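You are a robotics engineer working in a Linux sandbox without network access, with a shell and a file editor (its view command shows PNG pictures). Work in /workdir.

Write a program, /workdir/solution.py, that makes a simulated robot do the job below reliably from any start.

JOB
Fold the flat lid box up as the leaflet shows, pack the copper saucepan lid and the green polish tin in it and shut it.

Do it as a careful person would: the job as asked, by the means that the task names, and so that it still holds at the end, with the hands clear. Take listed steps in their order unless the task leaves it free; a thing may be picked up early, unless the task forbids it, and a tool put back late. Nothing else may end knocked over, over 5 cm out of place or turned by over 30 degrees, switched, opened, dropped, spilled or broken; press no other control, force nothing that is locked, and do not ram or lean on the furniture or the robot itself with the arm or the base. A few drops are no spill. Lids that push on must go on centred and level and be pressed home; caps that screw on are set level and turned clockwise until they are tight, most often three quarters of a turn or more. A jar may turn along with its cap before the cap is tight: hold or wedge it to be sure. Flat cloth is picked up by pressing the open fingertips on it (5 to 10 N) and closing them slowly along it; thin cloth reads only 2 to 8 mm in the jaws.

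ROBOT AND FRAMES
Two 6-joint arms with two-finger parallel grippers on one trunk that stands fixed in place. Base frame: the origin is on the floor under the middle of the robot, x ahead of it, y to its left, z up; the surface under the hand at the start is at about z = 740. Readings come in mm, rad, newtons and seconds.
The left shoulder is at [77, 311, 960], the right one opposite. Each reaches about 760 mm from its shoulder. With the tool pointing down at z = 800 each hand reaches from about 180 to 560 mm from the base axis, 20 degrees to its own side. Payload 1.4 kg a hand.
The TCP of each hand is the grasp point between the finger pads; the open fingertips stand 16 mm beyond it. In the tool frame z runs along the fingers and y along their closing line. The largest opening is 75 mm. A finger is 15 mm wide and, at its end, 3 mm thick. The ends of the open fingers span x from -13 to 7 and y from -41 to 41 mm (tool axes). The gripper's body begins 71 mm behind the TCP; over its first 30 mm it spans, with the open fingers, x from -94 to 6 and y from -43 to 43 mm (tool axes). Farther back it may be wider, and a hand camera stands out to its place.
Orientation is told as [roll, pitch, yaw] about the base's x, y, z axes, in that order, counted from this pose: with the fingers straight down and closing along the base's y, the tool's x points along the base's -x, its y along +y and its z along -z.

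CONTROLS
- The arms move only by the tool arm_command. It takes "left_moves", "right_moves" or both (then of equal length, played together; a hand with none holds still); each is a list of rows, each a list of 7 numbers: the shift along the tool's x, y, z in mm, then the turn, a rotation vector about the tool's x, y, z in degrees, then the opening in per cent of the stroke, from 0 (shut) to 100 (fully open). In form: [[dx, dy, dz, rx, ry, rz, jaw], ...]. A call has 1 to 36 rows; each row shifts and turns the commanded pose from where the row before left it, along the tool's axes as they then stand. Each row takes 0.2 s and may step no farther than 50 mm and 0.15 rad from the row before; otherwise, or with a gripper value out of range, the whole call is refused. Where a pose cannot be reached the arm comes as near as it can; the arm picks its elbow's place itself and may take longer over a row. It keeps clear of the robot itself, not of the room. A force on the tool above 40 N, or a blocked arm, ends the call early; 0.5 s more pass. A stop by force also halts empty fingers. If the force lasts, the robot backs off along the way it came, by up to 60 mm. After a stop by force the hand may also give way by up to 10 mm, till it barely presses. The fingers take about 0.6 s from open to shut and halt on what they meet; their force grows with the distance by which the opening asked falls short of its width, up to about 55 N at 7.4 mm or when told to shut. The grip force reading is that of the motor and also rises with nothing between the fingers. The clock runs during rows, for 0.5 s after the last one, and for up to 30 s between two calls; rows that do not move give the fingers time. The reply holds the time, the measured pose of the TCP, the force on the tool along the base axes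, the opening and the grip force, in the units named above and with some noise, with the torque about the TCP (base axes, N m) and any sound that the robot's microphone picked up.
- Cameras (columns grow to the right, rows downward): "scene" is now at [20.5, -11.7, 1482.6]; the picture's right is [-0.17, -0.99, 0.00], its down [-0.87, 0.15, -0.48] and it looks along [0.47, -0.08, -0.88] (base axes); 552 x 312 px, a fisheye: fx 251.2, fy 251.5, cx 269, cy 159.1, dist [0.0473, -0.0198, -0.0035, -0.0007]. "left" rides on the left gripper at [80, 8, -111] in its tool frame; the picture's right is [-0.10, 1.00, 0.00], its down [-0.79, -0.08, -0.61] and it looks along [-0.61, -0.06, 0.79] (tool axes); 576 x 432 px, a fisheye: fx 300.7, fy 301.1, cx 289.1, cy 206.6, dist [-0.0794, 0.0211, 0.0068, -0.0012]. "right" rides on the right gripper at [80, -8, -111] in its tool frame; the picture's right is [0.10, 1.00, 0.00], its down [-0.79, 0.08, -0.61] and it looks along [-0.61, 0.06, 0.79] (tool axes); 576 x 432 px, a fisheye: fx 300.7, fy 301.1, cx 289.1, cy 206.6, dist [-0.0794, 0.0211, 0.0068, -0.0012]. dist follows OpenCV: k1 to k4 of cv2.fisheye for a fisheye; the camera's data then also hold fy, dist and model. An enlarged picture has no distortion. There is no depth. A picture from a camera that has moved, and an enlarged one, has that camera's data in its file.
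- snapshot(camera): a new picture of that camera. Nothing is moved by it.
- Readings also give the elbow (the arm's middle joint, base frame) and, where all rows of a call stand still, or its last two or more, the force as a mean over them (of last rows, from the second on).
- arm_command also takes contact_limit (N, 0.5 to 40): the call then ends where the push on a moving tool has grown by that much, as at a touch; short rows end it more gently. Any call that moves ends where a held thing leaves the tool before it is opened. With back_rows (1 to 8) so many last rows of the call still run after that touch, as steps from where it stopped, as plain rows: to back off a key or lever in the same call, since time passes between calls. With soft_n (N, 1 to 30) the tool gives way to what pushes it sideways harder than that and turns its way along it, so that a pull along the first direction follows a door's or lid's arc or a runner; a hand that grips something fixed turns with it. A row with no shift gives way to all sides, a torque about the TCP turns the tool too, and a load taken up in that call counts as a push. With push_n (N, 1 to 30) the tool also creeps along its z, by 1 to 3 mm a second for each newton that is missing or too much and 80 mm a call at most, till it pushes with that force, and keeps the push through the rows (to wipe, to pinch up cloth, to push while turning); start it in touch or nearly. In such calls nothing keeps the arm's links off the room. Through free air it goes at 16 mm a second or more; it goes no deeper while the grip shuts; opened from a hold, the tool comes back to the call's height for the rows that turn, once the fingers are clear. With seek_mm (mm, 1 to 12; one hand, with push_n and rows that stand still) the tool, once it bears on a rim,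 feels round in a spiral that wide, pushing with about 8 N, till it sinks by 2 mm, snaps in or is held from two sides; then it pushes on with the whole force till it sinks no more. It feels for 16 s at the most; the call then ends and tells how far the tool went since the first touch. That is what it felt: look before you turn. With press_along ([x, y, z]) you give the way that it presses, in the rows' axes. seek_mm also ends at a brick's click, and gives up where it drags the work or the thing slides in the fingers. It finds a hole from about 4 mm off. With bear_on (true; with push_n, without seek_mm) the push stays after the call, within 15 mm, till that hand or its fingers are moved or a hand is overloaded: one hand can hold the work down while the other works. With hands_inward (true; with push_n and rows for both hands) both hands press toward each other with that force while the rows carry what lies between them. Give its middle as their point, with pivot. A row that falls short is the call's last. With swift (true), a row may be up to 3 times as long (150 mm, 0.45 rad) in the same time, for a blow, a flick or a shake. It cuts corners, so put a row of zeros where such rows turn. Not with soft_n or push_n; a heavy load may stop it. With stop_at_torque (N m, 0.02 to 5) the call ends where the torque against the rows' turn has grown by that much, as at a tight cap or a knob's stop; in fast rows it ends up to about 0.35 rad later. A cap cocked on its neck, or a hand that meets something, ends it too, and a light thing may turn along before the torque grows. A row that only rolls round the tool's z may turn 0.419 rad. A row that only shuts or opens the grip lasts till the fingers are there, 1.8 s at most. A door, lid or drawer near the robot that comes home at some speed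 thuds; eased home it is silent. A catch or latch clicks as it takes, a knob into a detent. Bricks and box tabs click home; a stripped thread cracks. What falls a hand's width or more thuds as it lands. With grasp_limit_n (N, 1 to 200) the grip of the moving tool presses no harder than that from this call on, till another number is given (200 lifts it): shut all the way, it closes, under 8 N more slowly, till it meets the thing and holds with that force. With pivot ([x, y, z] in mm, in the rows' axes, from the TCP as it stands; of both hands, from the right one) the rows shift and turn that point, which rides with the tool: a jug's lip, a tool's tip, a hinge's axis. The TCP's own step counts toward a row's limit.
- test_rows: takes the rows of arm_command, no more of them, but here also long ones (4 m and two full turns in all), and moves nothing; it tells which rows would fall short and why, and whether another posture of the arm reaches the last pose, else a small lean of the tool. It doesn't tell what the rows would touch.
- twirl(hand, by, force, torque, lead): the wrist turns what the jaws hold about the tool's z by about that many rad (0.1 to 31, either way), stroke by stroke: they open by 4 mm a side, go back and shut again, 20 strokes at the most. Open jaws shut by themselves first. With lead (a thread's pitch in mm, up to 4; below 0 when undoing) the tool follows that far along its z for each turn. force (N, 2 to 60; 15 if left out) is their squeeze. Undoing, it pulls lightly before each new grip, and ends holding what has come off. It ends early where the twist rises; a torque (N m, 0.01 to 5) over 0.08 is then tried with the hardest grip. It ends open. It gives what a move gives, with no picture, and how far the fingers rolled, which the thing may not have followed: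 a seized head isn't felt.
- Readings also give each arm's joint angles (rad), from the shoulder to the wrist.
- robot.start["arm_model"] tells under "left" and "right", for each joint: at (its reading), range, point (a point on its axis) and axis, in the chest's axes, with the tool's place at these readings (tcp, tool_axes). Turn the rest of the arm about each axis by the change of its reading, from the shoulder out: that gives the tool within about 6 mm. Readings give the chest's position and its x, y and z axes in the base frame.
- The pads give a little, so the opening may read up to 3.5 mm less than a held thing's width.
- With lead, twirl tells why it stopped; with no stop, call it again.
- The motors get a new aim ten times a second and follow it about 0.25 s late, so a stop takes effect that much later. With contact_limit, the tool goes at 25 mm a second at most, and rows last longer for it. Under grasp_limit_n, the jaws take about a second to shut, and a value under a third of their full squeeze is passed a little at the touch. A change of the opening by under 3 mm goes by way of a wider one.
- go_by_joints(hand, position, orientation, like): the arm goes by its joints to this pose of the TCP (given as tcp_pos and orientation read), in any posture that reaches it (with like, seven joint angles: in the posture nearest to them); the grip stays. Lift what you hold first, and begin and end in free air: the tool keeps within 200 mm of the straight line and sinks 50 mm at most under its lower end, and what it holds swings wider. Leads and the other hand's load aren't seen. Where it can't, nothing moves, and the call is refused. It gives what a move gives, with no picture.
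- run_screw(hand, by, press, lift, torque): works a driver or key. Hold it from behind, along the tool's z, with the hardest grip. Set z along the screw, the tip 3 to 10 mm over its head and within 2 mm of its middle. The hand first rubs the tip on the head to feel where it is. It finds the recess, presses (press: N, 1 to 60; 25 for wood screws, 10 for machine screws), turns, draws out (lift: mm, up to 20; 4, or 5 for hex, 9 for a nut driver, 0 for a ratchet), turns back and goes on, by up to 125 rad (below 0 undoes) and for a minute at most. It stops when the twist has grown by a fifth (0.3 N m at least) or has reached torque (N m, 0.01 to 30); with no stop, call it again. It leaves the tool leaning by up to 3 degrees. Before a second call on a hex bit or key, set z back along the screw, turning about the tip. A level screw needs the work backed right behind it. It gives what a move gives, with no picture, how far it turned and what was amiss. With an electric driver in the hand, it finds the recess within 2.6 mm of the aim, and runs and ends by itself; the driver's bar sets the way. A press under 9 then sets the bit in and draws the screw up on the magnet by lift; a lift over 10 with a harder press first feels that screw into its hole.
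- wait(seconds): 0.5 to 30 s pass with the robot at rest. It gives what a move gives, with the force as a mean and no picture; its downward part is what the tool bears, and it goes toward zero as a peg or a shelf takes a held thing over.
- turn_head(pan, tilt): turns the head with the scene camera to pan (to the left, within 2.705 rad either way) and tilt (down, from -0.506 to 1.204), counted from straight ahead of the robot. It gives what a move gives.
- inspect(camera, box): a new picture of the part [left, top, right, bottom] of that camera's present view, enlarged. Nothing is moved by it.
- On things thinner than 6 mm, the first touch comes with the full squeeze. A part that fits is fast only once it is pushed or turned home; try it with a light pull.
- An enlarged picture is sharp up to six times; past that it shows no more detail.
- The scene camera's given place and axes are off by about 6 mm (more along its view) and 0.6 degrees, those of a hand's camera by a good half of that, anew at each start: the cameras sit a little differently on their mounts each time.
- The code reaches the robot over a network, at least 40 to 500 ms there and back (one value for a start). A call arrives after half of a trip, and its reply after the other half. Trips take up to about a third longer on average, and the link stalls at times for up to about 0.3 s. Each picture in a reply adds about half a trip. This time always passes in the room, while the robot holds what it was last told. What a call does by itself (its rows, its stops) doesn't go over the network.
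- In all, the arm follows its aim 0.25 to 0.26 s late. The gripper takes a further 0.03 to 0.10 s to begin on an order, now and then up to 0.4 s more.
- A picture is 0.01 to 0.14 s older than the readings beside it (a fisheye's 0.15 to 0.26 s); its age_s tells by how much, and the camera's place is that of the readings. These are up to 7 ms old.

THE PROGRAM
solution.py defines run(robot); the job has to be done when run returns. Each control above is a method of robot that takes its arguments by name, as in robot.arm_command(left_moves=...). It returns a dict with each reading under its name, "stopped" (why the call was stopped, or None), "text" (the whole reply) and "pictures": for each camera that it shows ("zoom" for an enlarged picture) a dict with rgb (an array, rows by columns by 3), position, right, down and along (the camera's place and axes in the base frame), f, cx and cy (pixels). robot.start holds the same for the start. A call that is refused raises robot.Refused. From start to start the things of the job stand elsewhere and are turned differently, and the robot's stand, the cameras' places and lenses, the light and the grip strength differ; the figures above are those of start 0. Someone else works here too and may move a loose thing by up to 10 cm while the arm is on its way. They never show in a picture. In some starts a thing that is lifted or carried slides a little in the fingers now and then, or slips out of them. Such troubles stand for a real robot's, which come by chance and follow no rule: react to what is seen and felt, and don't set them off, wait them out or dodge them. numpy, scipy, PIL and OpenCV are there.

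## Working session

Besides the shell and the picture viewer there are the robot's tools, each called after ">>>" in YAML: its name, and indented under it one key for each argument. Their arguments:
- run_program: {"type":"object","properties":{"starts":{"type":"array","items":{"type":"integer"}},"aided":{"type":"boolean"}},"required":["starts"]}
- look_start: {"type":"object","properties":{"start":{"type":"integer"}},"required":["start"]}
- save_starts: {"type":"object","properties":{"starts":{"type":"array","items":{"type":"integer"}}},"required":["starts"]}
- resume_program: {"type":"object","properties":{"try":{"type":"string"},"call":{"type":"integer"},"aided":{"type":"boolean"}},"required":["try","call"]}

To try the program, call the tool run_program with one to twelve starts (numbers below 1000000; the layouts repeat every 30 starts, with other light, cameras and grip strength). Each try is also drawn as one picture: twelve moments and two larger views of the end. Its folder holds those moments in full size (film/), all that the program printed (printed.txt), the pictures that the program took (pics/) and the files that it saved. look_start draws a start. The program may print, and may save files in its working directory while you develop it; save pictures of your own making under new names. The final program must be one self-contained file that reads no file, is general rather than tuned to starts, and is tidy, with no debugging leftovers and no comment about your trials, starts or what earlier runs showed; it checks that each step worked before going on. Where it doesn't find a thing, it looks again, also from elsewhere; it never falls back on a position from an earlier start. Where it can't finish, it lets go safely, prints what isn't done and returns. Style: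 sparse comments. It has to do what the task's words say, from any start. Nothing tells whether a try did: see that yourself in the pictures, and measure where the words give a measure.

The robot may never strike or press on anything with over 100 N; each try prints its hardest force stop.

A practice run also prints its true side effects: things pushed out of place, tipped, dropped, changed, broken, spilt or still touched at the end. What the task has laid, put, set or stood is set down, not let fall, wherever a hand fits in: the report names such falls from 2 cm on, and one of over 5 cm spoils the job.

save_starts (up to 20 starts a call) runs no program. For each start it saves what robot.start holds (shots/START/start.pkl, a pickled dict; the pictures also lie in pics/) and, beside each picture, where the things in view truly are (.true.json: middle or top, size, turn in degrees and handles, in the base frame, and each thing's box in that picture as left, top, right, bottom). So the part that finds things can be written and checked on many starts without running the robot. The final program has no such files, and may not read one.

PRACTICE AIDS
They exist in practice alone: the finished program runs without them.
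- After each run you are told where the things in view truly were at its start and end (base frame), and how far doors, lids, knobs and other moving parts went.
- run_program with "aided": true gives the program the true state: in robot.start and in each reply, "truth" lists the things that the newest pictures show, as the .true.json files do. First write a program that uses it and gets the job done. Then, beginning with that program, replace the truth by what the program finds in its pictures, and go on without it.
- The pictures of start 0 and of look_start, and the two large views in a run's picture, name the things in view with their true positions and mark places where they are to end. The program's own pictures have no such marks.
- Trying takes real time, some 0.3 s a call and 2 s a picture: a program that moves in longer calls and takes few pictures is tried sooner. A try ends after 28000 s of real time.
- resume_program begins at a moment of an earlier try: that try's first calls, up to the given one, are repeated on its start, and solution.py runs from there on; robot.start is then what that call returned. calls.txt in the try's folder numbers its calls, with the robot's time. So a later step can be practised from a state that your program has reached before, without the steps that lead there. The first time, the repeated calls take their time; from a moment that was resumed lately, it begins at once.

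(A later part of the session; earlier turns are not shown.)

```bash
cd /workdir && sed -n 901,1330p final.py
```

```text
    m.go(speed=60, right=[wall_point(0, 130, 50, 5), wall_point(0, under, 50, 5, 1)])
    m.go(speed=40, left=[grip(0, 3), grip(0, 0, 6), grip(0, 0, 12)])
    m.go(speed=80, right=[wall_point(a, min(r, under), lean, 0, 0, b) for a, r, lean, b in ((10, 102, 50, 0.5), (20, 100, 50, 1), (30, 92, 50, 1.5), (40, 70, 48, 2.5), (48, 50, 44, 3.5))])
    m.go(speed=80, right=[wall_point(a, 47, lean, 0, 0, b) for a, lean, b in ((60, 38, 4), (75, 30, 4.5), (90, 25, 5))])
    m.trim('right', wall_point(90, 47, 25), 2, 5)
    m.go(right=[wall_point(65, 55, 25), wall_point(45, 70, 35), wall_point(50, 135, 35)])
    let_go(m, 'left', grip)


def roll_front(m, curled):
    """Push the front wall upright and its inner part on over the ears, and pinch the two together."""
    grip = take_side(m, 'left', -1)
    m.go(left=[grip(0, 0, 6), grip(0, 0, 13)])
    m.reach(right=wall_pinch(30, 80, 50, away=160))
    m.hover('right', wall_pinch(30, 11, 50, away=137))
    m.go(speed=80, right=[wall_pinch(opening, w, 50, push, away) for opening, w, push, away in (
        (35, 12, 0, 127), (40, 12, 0, 118), (48, 12, 0, 119), (56, 13, 0, 121), (65, 14, 0, 122), (75, 22, 0.5, 112), (75, 32, 1, 81), (75, 35, 2, 49))])
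    grip = functools.partial(grip, angle=90)
    m.go(speed=80, left=[grip(0, 0, 13)])
    curl = [wall_pinch(*how) for how in ((54, 46, 50, 5), (50, 44, 41, 5), (46, 42, 32, 4), (42, 41, 20, 2), (42, 35, 3, 0))]
    if curled:
        m.go(speed=60, right=[wall_pinch(75, 36, 50, 3, 25), wall_pinch(75, 44, 50, 5)])
    m.go(speed=50, grasp_limit_n=18, right=curl[:4])
    for _ in range(3):
        # Easing off lets an ear that the wall has dragged inward spring back.
        m.go(speed=60, right=curl[3:0:-1])
        m.go(speed=50, right=curl[2:])
        if m.bears('right') < 14:
            break
    m.go(speed=70, settle=2, right=[wall_pinch(opening, w, 0, push) for opening, w, push in ((38, 30, -2), (34, 24, -1), (30, 19, 0), (26, 15, 0), (21, 13, 0))])
    m.grips('right', 14, 39)
    # Rocking the hand frees tabs that jam on the base.
    for roll in (0, 8, -6, 8, -8):
        m.go(speed=30, settle=4, grasp_limit_n=200, right=[(vec(20, -81, 15), tool(0, roll, 90), 0, -3 * Z)])
        if m.grips('right', 6, 39) < 12:
            break
    m.go(right=[(vec(20, -83, 16), tool(0), 0, -5 * Z)])
    let_go(m, 'left', grip)
    seat_tabs(m, 20, 17)


def seat_tabs(m, u, w):
    """Pinch the double wall, so that its tabs stand over their slots, and roll the hand to drag them in."""
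    m.go(grasp_limit_n=32, settle=4, right=[(vec(u, -83, w), tool(0), 0)])
    m.grips('right', 7, 12)
    m.go(speed=30, settle=6, right=[(vec(u, -83, w), tool(0), 0, -8 * Z)]
         + [(vec(u, -83 - 0.3 * r, w - r / 6), tool(0, r, 90), 0, -15 * Z) for r in range(0, 28, 3)])
    m.go(right=[(vec(u, v, w), tool(0, roll, 90), opening) for v, w, roll, opening in ((-88, 18, 24, 26), (-86, 21, 20, 45), (-75, 28, 0, 75))])
    m.go(grasp_limit_n=200, right=[(vec(u, -75, 100), tool(0), 75)])


def lock_front(m, again):
    """Press on the wall's top till the tabs click, then on its inner edge to send them right home."""
    def point(w, press=0, lean=10):
        return vec(0, -81, w), tool(90, lean, -90), 0, -press * Z
    if again:
        m.reach(right=wall_grip(50, 70))
        m.look()
        m.go(right=[wall_grip(50, -2)])
        seat_tabs(m, 0, 22)
    m.reach(right=point(100))
    m.look()
    m.hover('right', point(70))
    m.go(speed=30, settle=4, right=[point(61), point(58, 2), point(58, 6), point(57, 12), point(57, 17), point(57, 21)])
    if m.clicked():
        m.go(speed=30, settle=4, right=[point(57, 21, lean) for lean in (6, 2, -2, -6)])
        m.go(right=[point(57, 8, -6), point(60, 0, -6)])
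    m.go(right=[point(64), point(100)])


def take_wall(m, press=12):
    m.reach(right=wall_grip(50, 70))
    m.look()
    m.go(settle=2, right=[wall_grip(50), wall_grip(50), wall_grip()])
    m.grips('right', 6, 12)
    if press:
        m.go(right=[wall_grip(press=press / 2), wall_grip(press=press)])


def crease_back_ears(m, angles):
    """Bend the back ears so far that they stay out of the back wall's way."""
    take_wall(m)
    for s, angle in angles.items():
        point, first = functools.partial(ear_point, s, 1), min(angle - 28, 45)
        m.reach(left=point(first, lift=70))
        m.go(speed=120, left=[point(first)] + [point(a, bend=a / 70) for a in (25, 50, 75, 100, 120, 140, 155) if a > first + 10])
        m.trim('left', point(165), 2, 7)
        m.go(left=[point(135), point(100), point(70), point(70, lift=70)])
    let_go(m, 'right', wall_grip)


def raise_lid(m, back, lid):
    """Take the flap, tipping the box if it lies low, and crease the back wall and then the lid."""
    low = on_lid(back, lid, 185)[2] < 75
    take_wall(m, 0)
    if low:
        tilt = 17 - 0.72 * back - 0.55 * lid
        m.reach(left=flap_grip(20, 0, 12, 75, 75))
        m.go(settle=3, right=[wall_grip(0, 4), wall_grip(0, 4, tilt=tilt)])
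        back, lid = 17, 7
    else:
        m.reach(left=flap_grip(back, lid, 0, 75, 60))
    m.go(speed=100, left=[flap_grip(back, lid, 0, 75)])
    m.go(right=[wall_grip(0, 4 * low), wall_grip(), wall_grip(press=12)])
    m.go(settle=2, left=[flap_grip(back, lid, 0)])
    m.grips('left', 1, 5)
    m.go(settle=15, left=[flap_grip(*how) for how in ((36, 20, 0), (46, 28, 0), (56, 34, -5), (66, 38, -14))])
    m.go(settle=15, left=[flap_grip(*how) for how in ((52, 52, -16), (38, 68, -18), (23, 90, -22))])
    m.go(left=[flap_grip(*how) for how in ((24, 70, -12), (24, 58, -5), (24, 48, 0))])
    m.go(left=[flap_grip(24, 48, 0, 75), flap_grip(24, 48, 0, 75, 40), flap_grip(18, 30, 0, 75, 60)])
    let_go(m, 'right', wall_grip)


def fold_wing(m, s, back, lid, angle):
    point = functools.partial(wing_grip, back, lid, s)
    take_wall(m)
    m.reach(left=behind(point(angle, 75, 100)))
    m.go(left=[point(angle, 75, 100), point(angle, 75)])
    m.go(settle=2, left=[point(angle)])
    m.grips('left', 1, 5)
    m.go(settle=18, left=[point(a) for a in range(20, 161, 20) if a > angle])
    m.go(left=[point(a) for a in (140, 120, 100, 88)] + [point(88, 20), point(88, 20), point(88, 20, 100), behind(point(88, 20, 110))])
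    let_go(m, 'right', wall_grip)


def fold_flap(m, back, lid, angle):
    point = functools.partial(flap_grip, slant=37, u=10)
    start, end = vec(back, lid, angle), vec(0, 35, 137)
    take_wall(m)
    m.reach(left=behind(point(back, lid, 0, 75, 80)))
    m.go(left=[point(back, lid, 0, 75, 80), point(*start, 75, 50), point(*start, 75)])
    m.go(settle=2, left=[point(*start)])
    m.grips('left', 1, 5)
    m.go(settle=15, left=[point(*(start + (end - start) * k)) for k in (0.2, 0.4, 0.6, 0.8, 1)])
    m.go(left=[point(4, 42, 105), point(7, 50, 77), point(7, 50, 77, 30), point(7, 50, 77, 30, 55), point(10, 60, 20, 30, 90)])
    let_go(m, 'right', wall_grip)


def close_lid(m, back, lid):
    """Push the lid over until its wings are between the sides and hold it ajar."""
    m.reach(left=lid_push(back, lid, 12, 0, 0, 130, 110), right=front_stop(30, 60))
    m.look()
    m.go(right=[front_stop(30)], left=[lid_push(back, lid, 12, 0, 0, 50, 15)])
    m.go(speed=90, right=[front_stop(2)], left=[lid_push(back, lid, 12, 0, 0, 30), lid_push(back, lid, 12, 0)])
    m.go(speed=70, left=[lid_push(max(back, 30), 50, 12, 10, 2), lid_push(max(back, 55), 52, 12, 25, 3.5)], right=[front_stop(push=n) for n in (1.5, 3)])
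    m.go(speed=50, left=[lid_push(78, 53, 16, 42, 4.5), lid_push(88, 56, 28, 55, 5)], right=[front_stop(push=4)])
    m.go(speed=50, left=[lid_push(88, 60, 45, 70, 4), lid_push(88, 64, 52, 75, 3)], right=[front_stop(push=2)], settle=5)
    m.go(right=[front_stop(40), front_stop(70, 70), flap_hold(23, 35, 29, above=40)])
    m.look(back=85, lid=69)
    m.go(speed=80, right=[flap_hold(23, 35, 29)])
    m.go(speed=120, left=[lid_push(90, 62, 25, 75, 0, 7, 14), back_stop(12, 45)])
    tuck_flap(m)


def close_ajar_lid(m, gape):
    m.reach(left=back_stop(20, 80), right=flap_hold(gape, 35, 29, above=40) if gape > 12 else flap_hold(gape, 35, 8, above=40))
    m.look()
    if gape > 12:
        m.go(speed=80, right=[flap_hold(gape, 35, 29), flap_hold(23, 35, 29)], left=[back_stop(12, 45)])
        tuck_flap(m)
    else:
        m.go(speed=120, left=[back_stop(12, 45), back_stop(12), back_stop(6)])
        press_lid_home(m)


def tuck_flap(m):
    """With one finger on the lid, push the flap in behind the front wall with the other."""
    m.go(speed=120, left=[back_stop(12), back_stop(4)])
    m.go(speed=50, right=[flap_hold(23, 58, 29), flap_hold(23, 70, 29, push=2)], left=[back_stop(4), back_stop(4, push=1)])
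    m.go(speed=50, right=[flap_hold(23, 80, 29, push=4)], left=[back_stop(4, push=3)], settle=2)
    m.go(speed=40, right=[flap_hold(17, 80, 29, push=4)])
    m.go(speed=40, right=[flap_hold(12, 80, 25, push=4)])
    m.go(speed=40, right=[flap_hold(12, 70, 21), flap_hold(11, 50, 18)], left=[back_stop(4)])
    press_lid_home(m)


def press_lid_home(m):
    m.go(speed=40, right=[flap_hold(8, 35, 8), flap_hold(2, 30, -5)], left=[back_stop(6)])
    m.go(speed=40, right=[flap_hold(0, 30, -8, press=7)], settle=15)
    m.go(speed=60, right=[flap_hold(0, 30, -8, 10), flap_hold(0, 30, -8, 80)], left=[back_stop(10), back_stop(20, 80)])


def shift_by_side(m, hand, s, yaw, place):
    grip = take_side(m, hand, s, 88, yaw)
    m.go(**{hand: [grip(0, 2)]})
    m.move_to(place)
    m.go(speed=80, settle=1, **{hand: [grip(0, 2)]})
    let_go(m, hand, grip)


def shift_by_wall(m, place):
    take_wall(m, 0)
    m.go(right=[wall_grip(0, 3)])
    m.move_to(place)
    m.go(speed=80, settle=1, right=[wall_grip(0, 3)])
    let_go(m, 'right', wall_grip)


def pack(m, item, over):
    """Bring a held item in over the walls, at first as high as `over`, and set it down on the base."""
    def point(lift, opening=0, out=0):
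        return vec(item.seat[0], item.seat[1] - SIGN[item.hand] * out, item.grip + 3 + lift), tool(item.yaw), opening
    m.reach(**{item.hand: point(over, out=item.approach)})
    m.go(speed=150, **{item.hand: [point(over, out=item.approach / 2), point(68)]})
    m.grips(item.hand, item.width - 8, item.width + 5)
    m.trim(item.hand, point(68))
    m.go(speed=80, settle=1, **{item.hand: [point(w) for w in (14, 8, 4, 1, 0)]})
    m.go(settle=1, **{item.hand: [point(0, item.width + 14)]})
    m.go(speed=120, **{item.hand: [point(85, item.width + 14), point(over, item.width + 14, item.approach / 2)]})


GRID = np.stack(np.meshgrid(np.arange(150, 1000, 4.0), np.arange(-750, 860, 4.0), TABLE, indexing='ij'), -1)[:, :, 0]
PLACES = np.stack(np.meshgrid(np.arange(310, 540, 10.0), np.arange(-160, 161, 16.0), np.arange(-36, 41, 4.0)), -1).reshape(-1, 3)
PLENTY = 18


class Room:
    """The table's edges and the foot of the leaflet, and where between them the box is best worked on."""

    def __init__(self, cam, arm_error):
        self.arm_error = arm_error
        x, y, px = GRID[..., 0], GRID[..., 1], cam.project(GRID)
        rgb = sample(cam.rgb, px).astype(np.float32)
        seen = cam.inside(px) & (sample(cam.hidden, px) == 0)
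        bare = seen & (cardness(rgb) < 0.08) & (abs(y) < 480)
        self.grey = np.median(rgb[bare & (x > 380) & (x < 750)], 0)
        light = np.log(rgb.mean(2) + 5)
        rise = np.ma.median(np.ma.array(light[4:] - light[:-4], mask=~(bare[4:] & bare[:-4])), 1).filled(0)
        self.edge = x[rise[:70].argmax() + 3, 0]
        band = np.log(rgb[abs(x[:, 0] - self.edge - 300) < 200] + 5)
        change, across = np.linalg.norm(np.median(band[:, 4:] - band[:, :-4], 0), axis=1), y[0, 2:-2]
        self.ends = [across[(change * (s * across > 330)).argmax()] for s in (-1, 1)]
        white = np.uint8(seen & (rgb[..., 2] > 1.25 * self.grey[2]) & (x > 450) & (x < 880) & (abs(y) < 560))
        count, labels, stats, _ = cv2.connectedComponentsWithStats(cv2.morphologyEx(white, cv2.MORPH_CLOSE, np.ones((5, 5))))
        leaflet = np.zeros_like(white)
        if count > 1:
            cv2.fillConvexPoly(leaflet, cv2.convexHull(cv2.findNonZero(np.uint8(labels == 1 + stats[1:, 4].argmax()))), 1)
        self.free = 4 * (cv2.distanceTransform(1 - leaflet, cv2.DIST_L2, 5) - cv2.distanceTransform(leaflet, cv2.DIST_L2, 5))
        self.drawings = cv2.dilate(np.uint8(cardness(rgb * self.grey.mean() / self.grey) > 0.04) * leaflet, np.ones((3, 3)))

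    def drawn_on(self, points):
        return sample(self.drawings, (points[..., 1::-1] - GRID[0, 0, 1::-1]) / 4) > 0

    def off_leaflet(self, points):
        return sample(self.free, (points[:, :2] - GRID[0, 0, :2])[:, ::-1] / 4)

    def distance(self, hand, xy):
        return np.linalg.norm(xy - (arm_base(hand) + self.arm_error[hand][6:])[:2], axis=-1)

    def spots(self, item):
        """Places on the table at which an item's hand can set it down and take it from straight above."""
        spots = GRID[::2, ::2, :2].reshape(-1, 2)
        margin = np.min([spots[:, 0] - self.edge, spots[:, 1] - self.ends[0], self.ends[1] - spots[:, 1], self.off_leaflet(spots) - 90], 0)
        return spots[(margin > item.radius + 35) & (spots[:, 0] > 290) & (self.distance(item.hand, spots) < 440)]

    def ease(self, place, step):
        """How far (about mm) the hands stay from the ends of their reach, the trunk, the leaflet and each other."""
        room, balls = [], []
        for hand, point in step.items():
            tip, axes, jaw = in_room(place, hand, *point)
            balls.append(arm_balls(hand, tip, axes, jaw))
            near = balls[-1][:104]
            trunk = np.hypot(np.maximum(near[:, 0] - 145, 0), np.maximum(near[:, 2] - 893, 0))
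            room += [leeway(hand, tip, axes, self.arm_error[hand]), (trunk - near[:, 3]).min() - 15, (self.off_leaflet(near) + 0.15 * (near[:, 2] - TABLE) - near[:, 3]).min()]
        return min(room + [3 * (gap(*balls) - 10)] if len(balls) > 1 else room)

    def reachable(self, places, script):
        """A quick upper bound of the ease at many places; what is pressed on has to lie on the table."""
        R = Rot.from_euler('z', places[:, 2:], degrees=True).as_matrix()
        origin, bound = places * vec(1, 1, 0) + TABLE * Z, np.full(len(places), float(PLENTY))
        for hand, (tip, axes, opening, *force) in {id(p): (h, p) for step in script for h, p in step.items()}.values():
            bound = np.minimum(bound, leeway(hand, origin + R @ tip, R @ axes, self.arm_error[hand]))
            if force and force[0][2] < -3:
                bound = np.minimum(bound, (origin + R @ tip)[:, 0] - self.edge + 3)
        return bound

    def best(self, places, costs, script, outline, floor=-np.inf):
        """(score, ease, place) of the best of these places, or None if none scores over `floor`."""
        bound, found, script = self.reachable(places, script), None, list(script)
        for i in np.argsort(costs - bound):
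            if bound[i] - costs[i] <= floor:
                break
            card = outline @ turn(Z, places[i, 2]).T + places[i] * vec(1, 1, 0)
            ease = min(bound[i], self.off_leaflet(card).min() - 5, card[:, 0].mean() - self.edge - 30) if costs[i] else bound[i]
            for k, step in enumerate(script):
                if ease - costs[i] <= floor:
                    script.insert(0, script.pop(max(k - 1, 0)))
                    break
                ease = min(ease, self.ease(places[i], step))
            if ease - costs[i] > floor:
                floor, found = ease - costs[i] + 0.5, (ease - costs[i], ease, places[i])
        return found


Item = collections.namedtuple('Item', 'name hand radius level grip width seat yaw approach colour')
PAN_LID = Item('saucepan lid', 'left', 53, 5, 17, 26, (27, 4), -60, 300, lambda r, g, b: (r > 1.45 * g) & (r > 2 * b))
TIN = Item('polish tin', 'right', 25, 9, 4, 48, (-62, -10), 0, 150, lambda r, g, b: (g > 1.2 * r) & (g > 1.15 * b))


def spot(cam, item, grey):
    """Where the round patch of an item's colour lies on the table, or None."""
    grid = np.stack(np.meshgrid(np.arange(170, 880, 1.5), np.arange(-620, 780, 1.5), TABLE + item.level, indexing='ij'), -1)[:, :, 0]
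    px = cam.project(grid)
    rgb = (cv2.GaussianBlur(cam.rgb, (0, 0), 0.8) + np.float32(2)) / grey
    mask = sample(np.uint8(item.colour(*np.moveaxis(rgb, 2, 0)) & (rgb.max(2) > 0.2) & (cam.hidden == 0)), px) * cam.inside(px)
    mask = cv2.morphologyEx(cv2.morphologyEx(mask, cv2.MORPH_CLOSE, np.ones((5, 5))), cv2.MORPH_OPEN, np.ones((3, 3)))
    best, found = 0.3, None
    for contour in cv2.findContours(mask, cv2.RETR_EXTERNAL, cv2.CHAIN_APPROX_SIMPLE)[0]:
        (j, i), radius = cv2.minEnclosingCircle(contour)
        filled = math.sqrt(cv2.contourArea(cv2.convexHull(contour)) / math.pi)
        misfit = max(abs(1.5 * r / item.radius - 1) for r in (radius / 1.08, filled))
        if misfit < best:
            best, found = misfit, grid[0, 0, :2] + 1.5 * vec(i, j)
    return found


SLOT = {name: 3 + i for i, name in enumerate(PANELS)}
FACES = [(i, np.array([(*p, w) for p in panel[3]])) for i, panel in enumerate(PANELS.values()) for w in (0, HALF)]
RIM_PANEL = np.concatenate([np.full(len(EDGES[name]), i) for i, name in enumerate(PANELS)])
CHAINS = {'front': ('top', 'inner'), 'back': ('lid',)}
SPREAD = {'back': 0.7, 'lid': 0.8, 'front': 1, 'top': 4, 'inner': 4}
LOWEST = np.array([-39 if 'ear' in name else -20 * (name in ('flap', 'top', 'inner')) for name in PANELS])


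def panel_map():
    owner = np.full((720, 720), -1, np.int32)
    for i, panel in enumerate(PANELS.values()):
        cv2.fillPoly(owner, [np.int32(np.round(panel[3])) + 360], i)
    return owner


OWNER = panel_map()


def evolve(merit, x, ways, rounds):
    """Climb by an evolution strategy that learns the shape of the peak; the columns of `ways` are its first steps."""
    rng, n = np.random.default_rng(0), ways.shape[1]
    weights = np.log(7.5 / np.arange(1, 8))
    weights /= weights.sum()
    for _ in range(rounds):
        steps = np.kron([[1], [-1]], rng.standard_normal((11, n)))
        best = steps[np.argsort([-merit(x + ways @ step) for step in steps])[:7]]
        x = x + ways @ (weights @ best)
        ways = 0.98 * ways @ np.linalg.cholesky(0.7 * np.eye(n) + 0.3 * (best.T * weights) @ best)
    return x


class Sighting:
    """Fits the box's place and crease angles to a picture, by the card's silhouette and its cut edges, which are dark or dotted."""

    def __init__(self, cam, room):
        self.cam = cam
        rgb = cam.rgb * np.float32(room.grey.mean() / room.grey)
        level = cardness(cv2.GaussianBlur(rgb, (0, 0), 0.7))
        level /= np.median(np.r_[level[level > 0.06], 0.13])
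        doubtful = (level > 1.55) | (level > 0.5) & room.drawn_on(cam.on_level(cam.pixels(), TABLE))
        self.card = np.clip(4 * level - 2, -1, 1) * ~doubtful * (cam.hidden == 0)
        light = cv2.GaussianBlur(np.log(rgb[..., :2].mean(2) + 20), (0, 0), 0.6)
        dark = cv2.morphologyEx(light, cv2.MORPH_BLACKHAT, cv2.getStructuringElement(cv2.MORPH_ELLIPSE, (7, 7)))
        gy, gx = np.gradient(light)
        xx, xy, yy = (cv2.GaussianBlur(g, (0, 0), 1.5) for g in (gx * gx, gx * gy, gy * gy))
        dots = np.sqrt(abs((xx + yy) / 2 - np.hypot((xx - yy) / 2, xy)))
        grain = np.median(np.r_[dots[self.card > 0], 0.005])
        marks = np.tanh(np.dstack([cv2.GaussianBlur(dark, (0, 0), 1.1) / 0.18, np.maximum(dots - grain, 0) / 0.05]))
        self.cuts = np.float32((marks * cv2.dilate(np.uint8(level > 0.5), np.ones((5, 5)))[..., None] - 0.25) * (cam.hidden == 0)[..., None])
        self.scale = cam.f[0] / 800

    def silhouette(self, x):
        R, t = map(np.array, zip(*panel_poses(x[:3], dict(zip(PANELS, x[3:]))).values()))
        px = np.int32(16 * self.cam.project(np.vstack([face @ R[i].T + t[i] for i, face in FACES])) + 0.5)
        mask = np.zeros(self.card.shape, np.uint8)
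        for _, face in FACES:
            cv2.fillPoly(mask, [px[:len(face)]], 1, shift=4)
            px = px[len(face):]
        return mask, R, t

    def score(self, x):
        mask, R, t = self.silhouette(x)
        points, out = (np.einsum('nij,nj->ni', R[RIM_PANEL], part) for part in (FLAT[:, :3], FLAT[:, 3:]))
        points += t[RIM_PANEL]
        to_eye = self.cam.p - points
        to_eye /= np.linalg.norm(to_eye, axis=1, keepdims=True)
        start, way = (points - t[:, None]) @ R, to_eye @ R
        ahead = -start[..., 2] / (way[..., 2] + 1e-9)
        hit = np.clip(start[..., :2] + ahead[..., None] * way[..., :2] + 360.5, 0, 719).astype(int)
        covered = ((ahead > 2) & (OWNER[hit[..., 1], hit[..., 0]] == np.arange(len(R))[:, None])).any(0)
        facing = np.maximum((out * to_eye).sum(1), 0) * ~covered
        area = cv2.mean(self.card, mask)[0] * cv2.countNonZero(mask) / self.scale ** 2
        dark, dots = sample(self.cuts, self.cam.project(points)).T
        return area + facing @ (18 * dark + FLAT[:, 3] ** 2 * (45 * dots - 10 * dark))

    def misfit(self, x):
        """The area in square millimetres where the model and the card clearly disagree."""
        mask = self.silhouette(x)[0]
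        wrong = np.where(mask, self.card < -0.5, self.card > 0.5) & (cv2.morphologyEx(mask, cv2.MORPH_GRADIENT, np.ones((21, 21))) > 0)
        return cv2.countNonZero(cv2.morphologyEx(np.uint8(wrong), cv2.MORPH_OPEN, np.ones((3, 3)))) / self.scale ** 2

    def fit(self, start, aims, thorough):
        """Place and angles, as one vector; `aims` holds the creases that may have changed, with their likely angles."""
        def merit(x):
            surprise = np.minimum(np.minimum(abs(x - start), abs(x - hoped)), 25)
            excess = np.maximum(LOWEST - x[3:], 0).sum() + max(x[SLOT['back']] + x[SLOT['lid']] - 183, 0)
            return self.score(x) - 4 * surprise.sum() - 50 * excess * (1 + excess / 5)

        def choices(x, name):
            followers = [SLOT[n] for n in CHAINS.get(name, ())]
            for angle in range(0, 91, 10) if followers else range(-39 * ('ear' in name), 121, 3):
                for further in range(0, 97, 12 // len(followers)) if followers else [0]:
                    y = x.copy()
                    y[SLOT[name]], y[followers] = angle, further
                    yield y
            yield x

        def improve(x, width, rounds):
            for name in aims:
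                if name not in sum(CHAINS.values(), ()):
                    x = max(choices(x, name), key=merit)
            return evolve(merit, x, width * ways, rounds)

        loose = [SLOT[name] for name in aims]
        ways = np.eye(len(start))[:, [0, 1, 2] + loose] * ([1, 1, 0.4] + [SPREAD.get(name, 2) for name in aims])
        hoped = start.copy()
        hoped[loose] = list(aims.values())
        if not thorough:
            return evolve(merit, evolve(merit, start, 3 * ways[:, :3], 8), ways, 12 + len(aims))
        seeds = start, evolve(merit, hoped, 6 * ways[:, :3], 8)
        return improve(max((improve(x, 3, 14) for x in seeds), key=merit), 1.2, 12 + 3 * len(aims))


class Unfinished(Exception):
```

```bash
cd /workdir && sed -n 1331,1690p final.py
```

```text
    """The job cannot be taken any further."""


Step = collections.namedtuple('Step', 'name tries action aims')
SIDES = {1: '+', -1: '-'}


def both(panel, angle):
    return {panel + tag: angle for tag in SIDES.values()}


WALL = {'front': 90, 'top': 90, 'inner': 90, **both('side', 90), **both('front ear', 90)}


class Job:
    def __init__(self, robot):
        self.robot = robot
        self.arms = Arms(robot)
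        self.eyes = Eyes(robot, self.arms)
        self.angles = dict.fromkeys(PANELS, 0.0)
        self.place = self.room = self.load = None
        self.pressed = False
        self.tries = collections.Counter()
        self.done = set()

    def park(self):
        self.arms.travel(**{h: (vec(250, -530 * SIGN[h], 950), tool(-30 * SIGN[h]), 100) for h in HANDS})
        self.arms.catch_up()

    def back_off(self):
        """Put back a held item, let go of the box and draw both hands back along their fingers."""
        if self.load:
            item, tip, axes = self.load
            with contextlib.suppress(Missed):
                Hands(self).grips(item.hand, item.width - 12, item.width + 8)
                here, turned = self.arms.tip(item.hand)
                top = max(here[2], tip[2] + self.clearance(item))
                self.arms.play(speed=100, **{item.hand: [(vec(*here[:2], top), turned, 0)]})
                self.arms.travel(**{item.hand: (vec(*tip[:2], top), axes, 0)})
                self.set_down(item, tip, axes)
            self.load = None
        for away, up in ((0, 0), (45, 0), (15, 50)):
            ways = {}
            for h in HANDS:
                tip, axes = self.arms.tip(h)
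                if abs(tip[1]) < 480 or tip[2] < TABLE + 150:
                    ways[h] = [(tip - away * axes[:, 2] + up * Z, axes, min(100, self.arms.now[h + '_opening'] / 0.75 + 55 * (away == 0)))]
            if ways:
                with contextlib.suppress(Stopped):
                    self.arms.play(speed=80, settle=2, grasp_limit_n=200, **ways)

    def clear_away(self):
        for _ in range(3):
            self.back_off()
            with contextlib.suppress(Stopped):
                return self.park()
        raise Unfinished('the hands cannot get clear')

    def survey(self):
        """Find the flat blank, and with it how the head camera truly sits."""
        self.park()
        for pan, tilt in ((0.1, 1.1), (-0.25, 1.1), (0.45, 1.1), (0.1, 0.9)):
            self.robot.turn_head(pan=pan, tilt=tilt)
            score, place = find_box(self.eyes.look('scene'), vec(420, 0, 0), {}, np.arange(-180, 180, 3))
            x, support = fit_flat(self.eyes.zoom(flat_outline(*place)[0]), place, vec(5, 5, 8, 0.5, 0.5, 0.5, 50, 50, 20), (20, 12, 6, 3, 3))
            if score > 0.5 and support > 100:
                self.eyes.mount['scene'], self.place = x[:6], place + x[6:]
                self.room = Room(self.eyes.correct('scene', self.eyes.picture), self.arms.error)
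                return
        raise Unfinished('the flat box is nowhere to be seen')

    def calibrate(self, hand):
        s, views = SIGN[hand], []
        middle = vec(np.clip(self.place[0], 350, 420), np.clip(self.place[1], -40, 20) + (90 if hand == 'left' else 0), TABLE)
        for x, y, z, yaw, lean, toward in ((-20, -70, 90, -45, 10, -130), (0, -40, 100, 0, 40, -90), (30, 0, 100, 35, 25, -140),
                                           (0, -50, 100, 90, 25, -150), (-30, -70, 90, 80, 5, -90), (-20, -30, 110, 10, 5, -130)):
            point = middle + vec(x, s * y, z), tool(s * yaw, lean, s * toward), 100
            self.arms.travel(**{hand: point})
            views.append(self.eyes.sight_blank(hand, self.place))
        self.park()
        self.look_again({}, 3)
        views = [v for v in views if v]
        if len(views) < 3:
            raise Missed(f'the {hand} camera does not make out the blank')
        self.eyes.calibrate(hand, views)

    def observe(self, aims, thorough=True):
        """Fit the box's place and angles anew; where it is not as expected, search the table and doubt every crease."""
        place, angles, fits = self.place, self.angles, []
        loose = {name: a for name, a in angles.items() if abs(a) > 3 and not (name in WALL and self.wall_stands())} | aims
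        if 'lid' in loose:
            loose = {'back': angles['back'], 'flap': angles['flap']} | loose
        for attempt in range(4):
            if attempt:
                place = find_box(self.eyes.look('scene'), self.place, angles | (aims if attempt % 2 else {}), np.arange(-60, 61, 3))[1]
            if attempt == 2:
                loose = {name: a for name, a in angles.items() if name != 'base'} | aims
            view = Sighting(self.eyes.zoom(np.vstack([corners(place, angles), corners(place, angles | aims)]), 14), self.room)
            x = view.fit(np.r_[place, list(angles.values())], loose, thorough or attempt)
            fits.append((view.misfit(x) + 600 * (np.linalg.norm(x[:2] - place[:2]) > 30), x))
            if fits[-1][0] < 500:
                break
        misfit, x = min(fits, key=lambda fit: fit[0])
        if misfit > 3000:
            raise Missed('the box cannot be made out')
        self.place, self.angles = x[:3], dict(zip(PANELS, x[3:]))
        if self.wall_stands():
            self.angles |= WALL

    def look_again(self, aims, allowed):
        before = self.place
        self.observe(aims, bool(aims))
        if np.linalg.norm((self.place - before) * vec(1, 1, 2.5)) > allowed:
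            raise Missed('the box has moved')

    def glimpse(self, item):
        for camera in ('scene', item.hand):
            if (xy := spot(self.eyes.look(camera), item, self.room.grey)) is not None:
                return xy

    def find(self, item):
        for lookout in (None, (330, 330), (400, 520), (330, 100), (520, 300)):
            if lookout:
                self.arms.travel(**{item.hand: (vec(lookout[0], -SIGN[item.hand] * lookout[1], 1010), tool(0, 15, 180), 100)})
            if (xy := self.glimpse(item)) is not None:
                return xy
        raise Missed(f'the {item.name} is nowhere to be seen')

    def in_box_frame(self, xy, place):
        return (xy - place[:2]) @ turn(Z, place[2])[:2, :2]

    def pick(self, item, xy):
        """Grip an item from as upright as the reach allows; tells the way point of the grip."""
        hand, arms = item.hand, self.arms
        for _ in range(4):
            tip = vec(*xy, TABLE + item.grip)
            axes = arms.upright(hand, tip, 70)
            arms.travel(**{hand: (tip - 70 * axes[:, 2], axes, 100)})
            seen = spot(self.eyes.look(hand), item, self.room.grey)
            if seen is None:
                raise Missed(f'the {item.name} is not under the hand')
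            moved, xy = np.linalg.norm(seen - xy), seen
            if moved < 20:
                break
        tip = vec(*xy, TABLE + item.grip) + (3 * axes[:, 0] + 8 * axes[:, 2]) * vec(1, 1, 0)
        arms.play(speed=120, **{hand: [(tip - 22 * axes[:, 2], axes, 100)]})
        tip += np.clip(arms.aim(hand)[0] - arms.tip(hand)[0], -6, 6)
        arms.play(speed=50, settle=3, **{hand: [(tip, axes, 100), (tip, axes, 100), (tip, axes, 0)]})
        Hands(self).grips(hand, item.width - 8, item.width + 5)
        self.load = item, tip, axes
        return tip, axes

    def set_down(self, item, tip, axes):
        free = (item.width + 20) / 0.75
        self.arms.play(speed=100, **{item.hand: [(tip + lift * Z, axes, 0) for lift in (10, 4, 0)]})
        self.load = None
        self.arms.play(speed=100, **{item.hand: [(tip, axes, free), (tip, axes, free), (tip - 70 * axes[:, 2], axes, free)]})

    def set_aside(self, item, xy, goal):
        tip, axes = self.pick(item, xy)
        self.arms.play(speed=100, **{item.hand: [(tip + 10 * Z, axes, 0)]})
        self.set_down(item, vec(*goal, tip[2]), axes)

    def spare(self, item, xy, places):
        """How far an item at `xy` keeps from where the box and the hands need room."""
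        return np.min([(abs(self.in_box_frame(xy, p) - vec(0, 52)) - vec(170, 312)).max(-1) for p in places], 0) - item.radius

    def free_spot(self, item, xy, places):
        spots = self.room.spots(item)
        return spots[np.argmax(np.minimum(self.spare(item, spots, places), 60) - 0.1 * np.linalg.norm(spots - xy, axis=1))]

    def make_room(self, places):
        for item in (PAN_LID, TIN):
            if (xy := self.glimpse(item)) is None:
                continue
            goal = self.free_spot(item, xy, places)
            if self.spare(item, xy, places) < min(0, self.spare(item, goal, places) - 20):
                self.set_aside(item, xy, goal)
                self.park()

    def handles(self):
        """The ways in which the box can be moved as it now is."""
        if self.wall_stands():
            return [shift_by_wall] * int(self.opening() < 110)
        raised = [s for s in SIDES if s not in self.under('side', 55)]
        return [functools.partial(shift_by_side, hand=h, s=s, yaw=yaw) for yaw in (90, -90) for s in raised for h in HANDS]

    def plan(self, script):
        """Where the box should stand for these way points, and the move that takes it there."""
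        outline = corners(vec(0, 0, 0), self.angles)
        score, _, place = self.room.best(self.place[None], np.zeros(1), script, outline)
        move = None
        for handle in self.handles():
            steps = Rehearsal(functools.partial(handle, place=None)).script
            if self.room.reachable(self.place[None], steps)[0] < 0 or min(self.room.ease(self.place, step) for step in steps) < -3:
                continue
            costs = 6 + np.linalg.norm((PLACES - self.place) * vec(0.02, 0.02, 0.08), axis=1)
            found = self.room.best(PLACES, costs, script + steps, outline, score)
            if found:
                score, _, place = found
                move = functools.partial(handle, place=place)
        return score, place, move

    def stage(self, operation):
        script = Rehearsal(operation).script
        for _ in range(3):
            _, place, move = self.plan(script)
            if self.angles['lid'] < 25:
                self.make_room(np.linspace(self.place, place, 4)[1:])
            if move is None:
                return
            move(Hands(self))
            self.park()
            self.observe({})

    def carry_out(self, operation, **how):
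        operation = functools.partial(operation, **how)
        self.stage(operation)
        operation(Hands(self))

    def under(self, panel, degrees):
        return {s: self.angles[panel + tag] for s, tag in SIDES.items() if self.angles[panel + tag] < degrees}

    def wall_stands(self):
        return self.angles['front'] > 78

    def opening(self):
        """How far the lid has come round from lying flat behind the box; at 180 degrees it is shut."""
        return self.angles['back'] + self.angles['lid']

    def fold_a_side(self, sides):
        """Choose the side, the hand and its posture: the more upright for prising and the more rolled for the stroke, the better."""
        choices = [dict(s=s, hand=h, flat=angle < 15, roll=roll, lean=lean, yaw=yaw)
                   for roll, lean, yaw in ((12, 4, 90), (12, 0, -90), (12, 24, 90), (3, 24, 90)) for s, angle in sides.items() for h in HANDS[::-1]]
        scores = []
        for how in choices:
            scores.append(self.plan(Rehearsal(functools.partial(fold_side, **how)).script)[0])
            if scores[-1] > 6:
                break
        self.carry_out(fold_side, **choices[np.argmax(scores)])

    def build_front(self):
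        front, curl = self.angles['front'], self.angles['top'] + self.angles['inner']
        self.pressed = self.arms.clicked = False
        if front < 18:
            self.carry_out(raise_front, curl=curl)
        else:
            self.carry_out(roll_front, curled=curl > 35)

    def lock_tabs(self):
        self.carry_out(lock_front, again=self.pressed)
        self.pressed = True

    def packed(self, item):
        """Whether an item lies in the box; the saucepan lid has to leave room for the tin."""
        xy = spot(self.eyes.zoom(corners(self.place, self.angles), 14), item, self.room.grey)
        if xy is None:
            return False
        u, v = self.in_box_frame(xy, self.place)
        return abs(u) < 104 - item.radius and abs(v - 2) < 84 - item.radius and (item is TIN or u > -5)

    def clearance(self, item):
        return max(72, corners(self.place, self.angles)[:, 2].max() - TABLE + 18) if item is PAN_LID else 72

    def put_in(self, item):
        over = self.clearance(item)
        operation = functools.partial(pack, item=item, over=over)
        self.stage(operation)
        xy = self.find(item)
        if self.room.distance(item.hand, xy) > 455:
            self.set_aside(item, xy, self.free_spot(item, xy, [self.place]))
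            xy = self.find(item)
        tip, axes = self.pick(item, xy)
        top = tip + (over + 3) * Z
        self.arms.play(speed=150, **{item.hand: [(tip + 60 * Z, axes, 0), (top, self.arms.upright(item.hand, top), 0)]})
        Hands(self).grips(item.hand, item.width - 8, item.width + 5)
        operation(Hands(self))
        self.load = None

    def tray_step(self):
        def do(operation, **how):
            return functools.partial(self.carry_out, operation, **how)
        if not self.wall_stands():
            if sides := self.under('side', 48 if self.tries['front ears in'] else 62):
                return Step('sides up', 12, functools.partial(self.fold_a_side, sides), both('side', 77))
            for t, ear in ((-1, 'front ear'), (1, 'back ear')):
                if (sides := self.under(ear, 62)) and self.angles['front'] < 15:
                    return Step(ear + 's in', 5, do(fold_ears, t=t, sides=list(sides)), both(ear, 76))
            return Step('front wall up and rolled over', 12, self.build_front, WALL)
        if not (self.pressed and self.arms.clicked):
            return Step('tabs into their slots', 8, self.lock_tabs, WALL)
        if (ears := self.under('back ear', 85 if self.tries['back ears square'] < 3 else 80)) and self.opening() < 25:
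            return Step('back ears square', 6, do(crease_back_ears, angles=ears), both('back ear', 90))

    def lid_step(self):
        def do(operation, **how):
            return functools.partial(self.carry_out, operation, back=a['back'], lid=a['lid'], **how)
        a, tries, shut = self.angles, self.tries, {'back': 88, 'lid': 92, 'flap': 88}
        if self.opening() > 174:
            return None
        if self.opening() > 140:
            return Step('lid shut', 6, functools.partial(self.carry_out, close_ajar_lid, gape=180 - self.opening()), shut)
        if self.opening() < (45 if a['wing+'] > 30 else 59 if tries['back wall and lid up'] < 2 else 52) and a['flap'] < 30:
            return Step('back wall and lid up', 6, do(raise_lid), {'back': 16, 'lid': 45})
        for s, name in ((1, 'far wing in'), (-1, 'near wing in')):
            if (angle := a['wing' + SIDES[s]]) < (83 if tries[name] < 3 and a['flap'] < 30 else 76):
                return Step(name, 6, do(fold_wing, s=s, angle=angle), {'wing' + SIDES[s]: 89})
        if a['flap'] < (72 if tries['flap in'] < 3 and not tries[f'{PAN_LID.name} packed'] else 66):
            return Step('flap in', 6, do(fold_flap, angle=a['flap']), {'back': 7, 'lid': 47, 'flap': 78})
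        self.done.add('box folded')
        for item in (PAN_LID, TIN):
            if not tries['lid shut'] and not self.packed(item):
                return Step(f'{item.name} packed', 8, functools.partial(self.put_in, item), {})
            self.done.add(f'{item.name} packed')
        return Step('lid shut', 6, do(close_lid), shut)

    def next_step(self):
        """The first step that the last look at the box does not show done, or None."""
        if self.room is None:
            return Step('blank found', 3, self.survey, {})
        for hand in HANDS:
            if not self.arms.error[hand].any():
                return Step(f'{hand} hand calibrated', 4, functools.partial(self.calibrate, hand), {})
        return self.tray_step() or self.lid_step()

    def attempt(self, step):
        try:
            step.action()
            self.park()
        except Missed as why:
            self.clear_away()
        for _ in range(3 * (self.room is not None)):
            with contextlib.suppress(Missed):
                return self.observe(step.aims)
        if self.room is not None:
            raise Unfinished(f'the box cannot be made out after "{step.name}"')

    def work(self):
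        while step := self.next_step():
            if self.tries[step.name] >= step.tries:
                raise Unfinished(f'"{step.name}" did not succeed')
            self.tries[step.name] += 1
            self.attempt(step)


def run(robot):
    job = Job(robot)
    try:
        job.work()
        print('The box is folded, packed and shut.')
    except (Unfinished, robot.Refused) as why:
        with contextlib.suppress(Unfinished):
            job.clear_away()
        goals = 'box folded', f'{PAN_LID.name} packed', f'{TIN.name} packed', 'lid shut'
        print(f'Stopped: {why}. Not done: {", ".join(goal for goal in goals if goal not in job.done)}.')
```

```bash
cd /workdir && cat seg.sh; grep -n "STOP\|MISSED\|^STEP\|step " runs/071_start217/out.txt | head -40; ls runs/071_start217; cat runs/071_start217/printed.txt | tail -20
```

```text
# usage: sh seg.sh rundir from to [width]
awk -v a=$2 -v b=$3 '{n=$1+0; if ($1=="!") n=$2+0; if (n>0) cur=n; if (cur>=a && cur<=b) print}' runs/$1/out.txt | cut -c1-${4:-230}
232:MISSED front wall up and rolled over stopped in row 2 (right hand): the force on the tool passed its limit at 40 N (the readings are from after the stop); the commanded pose is now the measured one
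calls.txt
film
film.png
log.pkl
out.txt
pics
printed.txt
solution.py
state_back_ears_in0.pkl
state_back_ears_square0.pkl
state_back_wall_and0.pkl
state_blank_found0.pkl
state_end.pkl
state_far_wing_in0.pkl
state_flap_in0.pkl
state_flap_in1.pkl
state_front_ears_in0.pkl
state_front_wall_up0.pkl
state_front_wall_up1.pkl
state_left_hand_calibrated0.pkl
state_lid_shut0.pkl
state_near_wing_in0.pkl
state_polish_tin_packed0.pkl
state_right_hand_calibrated0.pkl
state_saucepan_lid_packed0.pkl
state_sides_up0.pkl
state_sides_up1.pkl
state_tabs_into_their0.pkl
```

```bash
cd /workdir && python3 -m pyflakes final.py 2>&1 | head; python3 - <<'E'
import ast,re,collections
s=open('final.py').read()
t=ast.parse(s)
names=collections.Counter(re.findall(r'[A-Za-z_]\w*',s))
for n in ast.walk(t):
    if isinstance(n,(ast.FunctionDef,ast.ClassDef)) and names[n.name]<2: print('unused def',n.name)
for n in t.body:
    if isinstance(n,ast.Assign):
        for x in ast.walk(n.targets[0]):
            if isinstance(x,ast.Name) and names[x.id]<2: print('unused const',x.id)
for f in ast.walk(t):
    if isinstance(f,ast.FunctionDef):
        st=set();ld=set()
        for x in ast.walk(f):
            if isinstance(x,ast.Name): (st if isinstance(x.ctx,ast.Store) else ld).add(x.id)
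        args={a.arg for a in f.args.args}
        u=(st|args)-ld-{'_','self'}
        if u: print(f.name,f.lineno,u)
print(max(map(len,s.splitlines())), sum(len(l)>160 for l in s.splitlines()), sum(len(l)>140 for l in s.splitlines()),sum(len(l)>120 for l in s.splitlines()))
E
grep -n "say(\|mark(" src/*.py | grep -v "^src/dev\|^src/aid" | cut -c1-200
```

```text
python3.13: No module named pyflakes
unused def drawn_back
unused def run
miss 784 {'point', 'hand'}
trim 787 {'times', 'settle'}
press 792 {'newtons', 'hand'}
grips 795 {'hand'}
bears 798 {'hand'}
move_to 804 {'place'}
reachable 1167 {'opening'}
188 4 14 64
src/eye.py:160:        say('cal residual', round(float(np.median(abs(fit.fun[:6 * len(views)]))), 2))
src/job.py:69:            say('blank', round(score, 2), place + x[6:], support, x[:6])
src/job.py:90:        say(hand, len(views), np.degrees(self.arms.error[hand][:6]), self.arms.error[hand][6:], self.eyes.mount[hand])
src/job.py:109:        say('  seen', compare(self, x), [round(f[0]) for f in fits])
src/job.py:146:            say(item.name, xy, seen, self.robot.truth.get(('green ' if item is TIN else 'copper ') + item.name, {}).get('centre'))
src/job.py:209:        say('plan', self.place, '->', place, round(score), move and [v for k, v in move.keywords.items() if k != 'place'])
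src/job.py:248:        say(choices[np.argmax(scores)])
src/job.py:269:        say('packed?', item.name, round(u), round(v))
src/job.py:341:            say('MISSED', step.name, why)
src/job.py:353:            say('>>', step.name, self.tries[step.name])
src/job.py:356:            mark(self, '_'.join(step.name.split()[:3]) + str(self.tries[step.name] - 1))
src/mot.py:124:                say('catch up', h, p - self.sent[h][0], np.degrees(rotvec(R.T @ self.sent[h][1])))
```

```bash
cd /workdir && sed -n 205,245p runs/071_start217/out.txt | cut -c1-230; grep -n "saucepan lid" runs/071_start220/out.txt runs/071_start210/out.txt| cut -c1-220
```

```text
  seen [404.8  23.   -9.3] [0]
245 take_side r at [103.6 -27.6 26 ] o2.2 g50 err [1 2 5] F [6 3 2]  
246 shift_by_side r at [103.3 -27.7 26.4] o2.2 g50 err [1 2 3] F [6 3 0]  
247 shift_by_side r at [103.2 -28.7 25.9] o2.2 g50 err [1 1 2] F [6 5 0]  
248 let_go r at [108.9 -30 92.1] o49.8 g0 err [0 0 1] F [-1 -0 -3]  
  seen [400.9 -14.6 -11.7] S+=80 FW=39 [0]
plan [400.9 -14.6 -11.7] -> [400.9 -14.6 -11.7] 18 None
253 take_side l at [-113.7 29.8 92.2] o50.4 g0 err [0 -0 -2] F [-2 1 0]  
  seen [400.8 -14.6 -11.6] [0]
255 take_side l at [-106.7 30.2 23.4] o2.2 g50 err [1 0 -2] F [-3 1 3]  
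256 roll_front l at [-108.2 32 21.4] o2.2 g50 err [20 -15 12] F [-2 -1 15]  
257 roll_front r at [ 20.6 -239.6 94.6] o29.7 g0 err [1 -2 3] F [-5 2 2]  
258 hover r at [ 20.8 -214.8 23.5] o29.7 g0 err [1 -0 3] F [-0 1 2]  
259 roll_front r at [ 19.1 -111 64.6] o74.8 g0 err [-0 -2 1] F [1 -3 1]  
260 roll_front l at [-101.9 31.3 22 ] o2.2 g50 err [ 9 -14 8] F [-2 2 17]  
261 roll_front r at [21.9 -63 52.1] o42.3 g0 err [2 2 8] F [0 -4 7]  
262 roll_front r at [22.1 -64.6 60.5] o50.4 g0 err [2 -1 1] F [6 1 -2]  
263 roll_front r at [20.8 -65.4 38.4] o42.0 g0 err [0 2 8] F [-5 -5 8]  
264 roll_front r at [21.3 -72.2 16 ] o23.8 g14 err [1 5 8] F [-4 -4 9]  
265 roll_front r at [20.2 -75.3 16.7] o14.3 g37 err [-0 7 7] F [3 1 8]  
266 roll_front r at [19.9 -77.6 17.6] o10.1 g46 err [-1 3 8] F [-4 -10 8] gap53 
267 roll_front r at [22.1 -79.2 16.9] o8.7 g39 err [1 6 7] F [6 6 8]  
268 let_go l at [-107.4 29.2 93.1] o50.1 g0 err [0 -1 -2] F [1 -0 -3]  
269 seat_tabs r at [22.3 -80.4 17.5] o8.7 g30 err [2 3 3] F [1 -0 1]  
   ! 270 heard: click, click | heard: click, click
270 seat_tabs r at [18.6 -83.9 12.4] o24.1 g32 err [-7 -7 21] F [5 -1 23] gap31 
   ! 271 stopped in row 2 (right hand): the force on the tool passed its limit at 40 N (the readings are from after the stop); the commanded pose is now the measured one
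MISSED front wall up and rolled over stopped in row 2 (right hand): the force on the tool passed its limit at 40 N (the readings are from after the stop); the commanded pose is now the measured one
272 back_off l at [-107 29 93.4] o75.0 g0 err [0 0 -0] F [0 -0 -1] r at [22.8 -90 20.8] o72.2 g0 err [4 -1 5] F [-4 -6 10] gap32 
273 back_off l at [-106.4 53.5 129.7] o75.0 g0 err [0 1 -2] F [-0 -2 -2] r at [24.2 -68.4 55.2] o72.8 g0 err [1 2 -6] F [5 5 -1] gap38 
  seen [413.3  -0.3 -10.3] S-=90 S+=89 FE-=100 FE+=99 FW=89 WT=92 IW=95 [0]
== MARK front_wall_up1 call 276 time 527.7 
>> tabs into their slots 0
plan [413.3  -0.3 -10.3] -> [413.3  -0.3 -10.3] 18 None
279 lock_front r at [-0.7 -83.1 104 ] o0.0 g39 err [-1 -2 4] F [-2 -2 -0]  
  seen [413.1  -1.2 -10.3] [0]
281 hover r at [-0.8 -81.7 71.7] o0.0 g38 err [-1 -1 4] F [-0 0 3]  
282 lock_front r at [-4 -84.1 55.1] o0.0 g39 err [6 4 16] F [-2 -0 25]  
283 lock_front r at [-3.9 -81.4 54.9] o0.0 g38 err [ 3 -11 20] F [-0 1 26]  
284 lock_front r at [-1.6 -81.9 59.7] o0.0 g38 err [-2 -1 3] F [-1 -0 1]  
285 lock_front r at [-1.2 -82.3 96.4] o0.0 g39 err [-1 -1 0] F [-2 -2 -2]  
runs/071_start220/out.txt:125:saucepan lid [355.1 503.4] [353.7 503.4] None
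runs/071_start220/out.txt:375:>> saucepan lid packed 0
runs/071_start220/out.txt:386:saucepan lid [319.4 579.3] [321.5 580.3] None
runs/071_start220/out.txt:391:MISSED saucepan lid packed the left hand holds 0.0 mm
runs/071_start220/out.txt:394:>> saucepan lid packed 1
runs/071_start220/out.txt:397:saucepan lid [318.  583.8] [319.5 584.9] None
runs/071_start220/out.txt:404:MISSED saucepan lid packed the left hand holds 0.0 mm
runs/071_start220/out.txt:410:>> saucepan lid packed 2
runs/071_start220/out.txt:413:saucepan lid [322.2 586.3] [323.6 587.5] None
runs/071_start220/out.txt:425:packed? saucepan lid 31 4
runs/071_start220/out.txt:441:packed? saucepan lid 31 4
runs/071_start210/out.txt:395:>> saucepan lid packed 0
runs/071_start210/out.txt:406:saucepan lid [593.2 426.4] [595.1 430. ] None
runs/071_start210/out.txt:409:MISSED saucepan lid packed the left hand holds 0.0 mm
runs/071_start210/out.txt:415:packed? saucepan lid 150 395
runs/071_start210/out.txt:416:>> saucepan lid packed 1
runs/071_start210/out.txt:419:saucepan lid [567.4 354.7] [569.4 356.4] None
runs/071_start210/out.txt:426:saucepan lid [469.2 449.3] [468.4 451.9] None
runs/071_start210/out.txt:438:packed? saucepan lid 30 3
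runs/071_start210/out.txt:454:packed? saucepan lid 30 3
```

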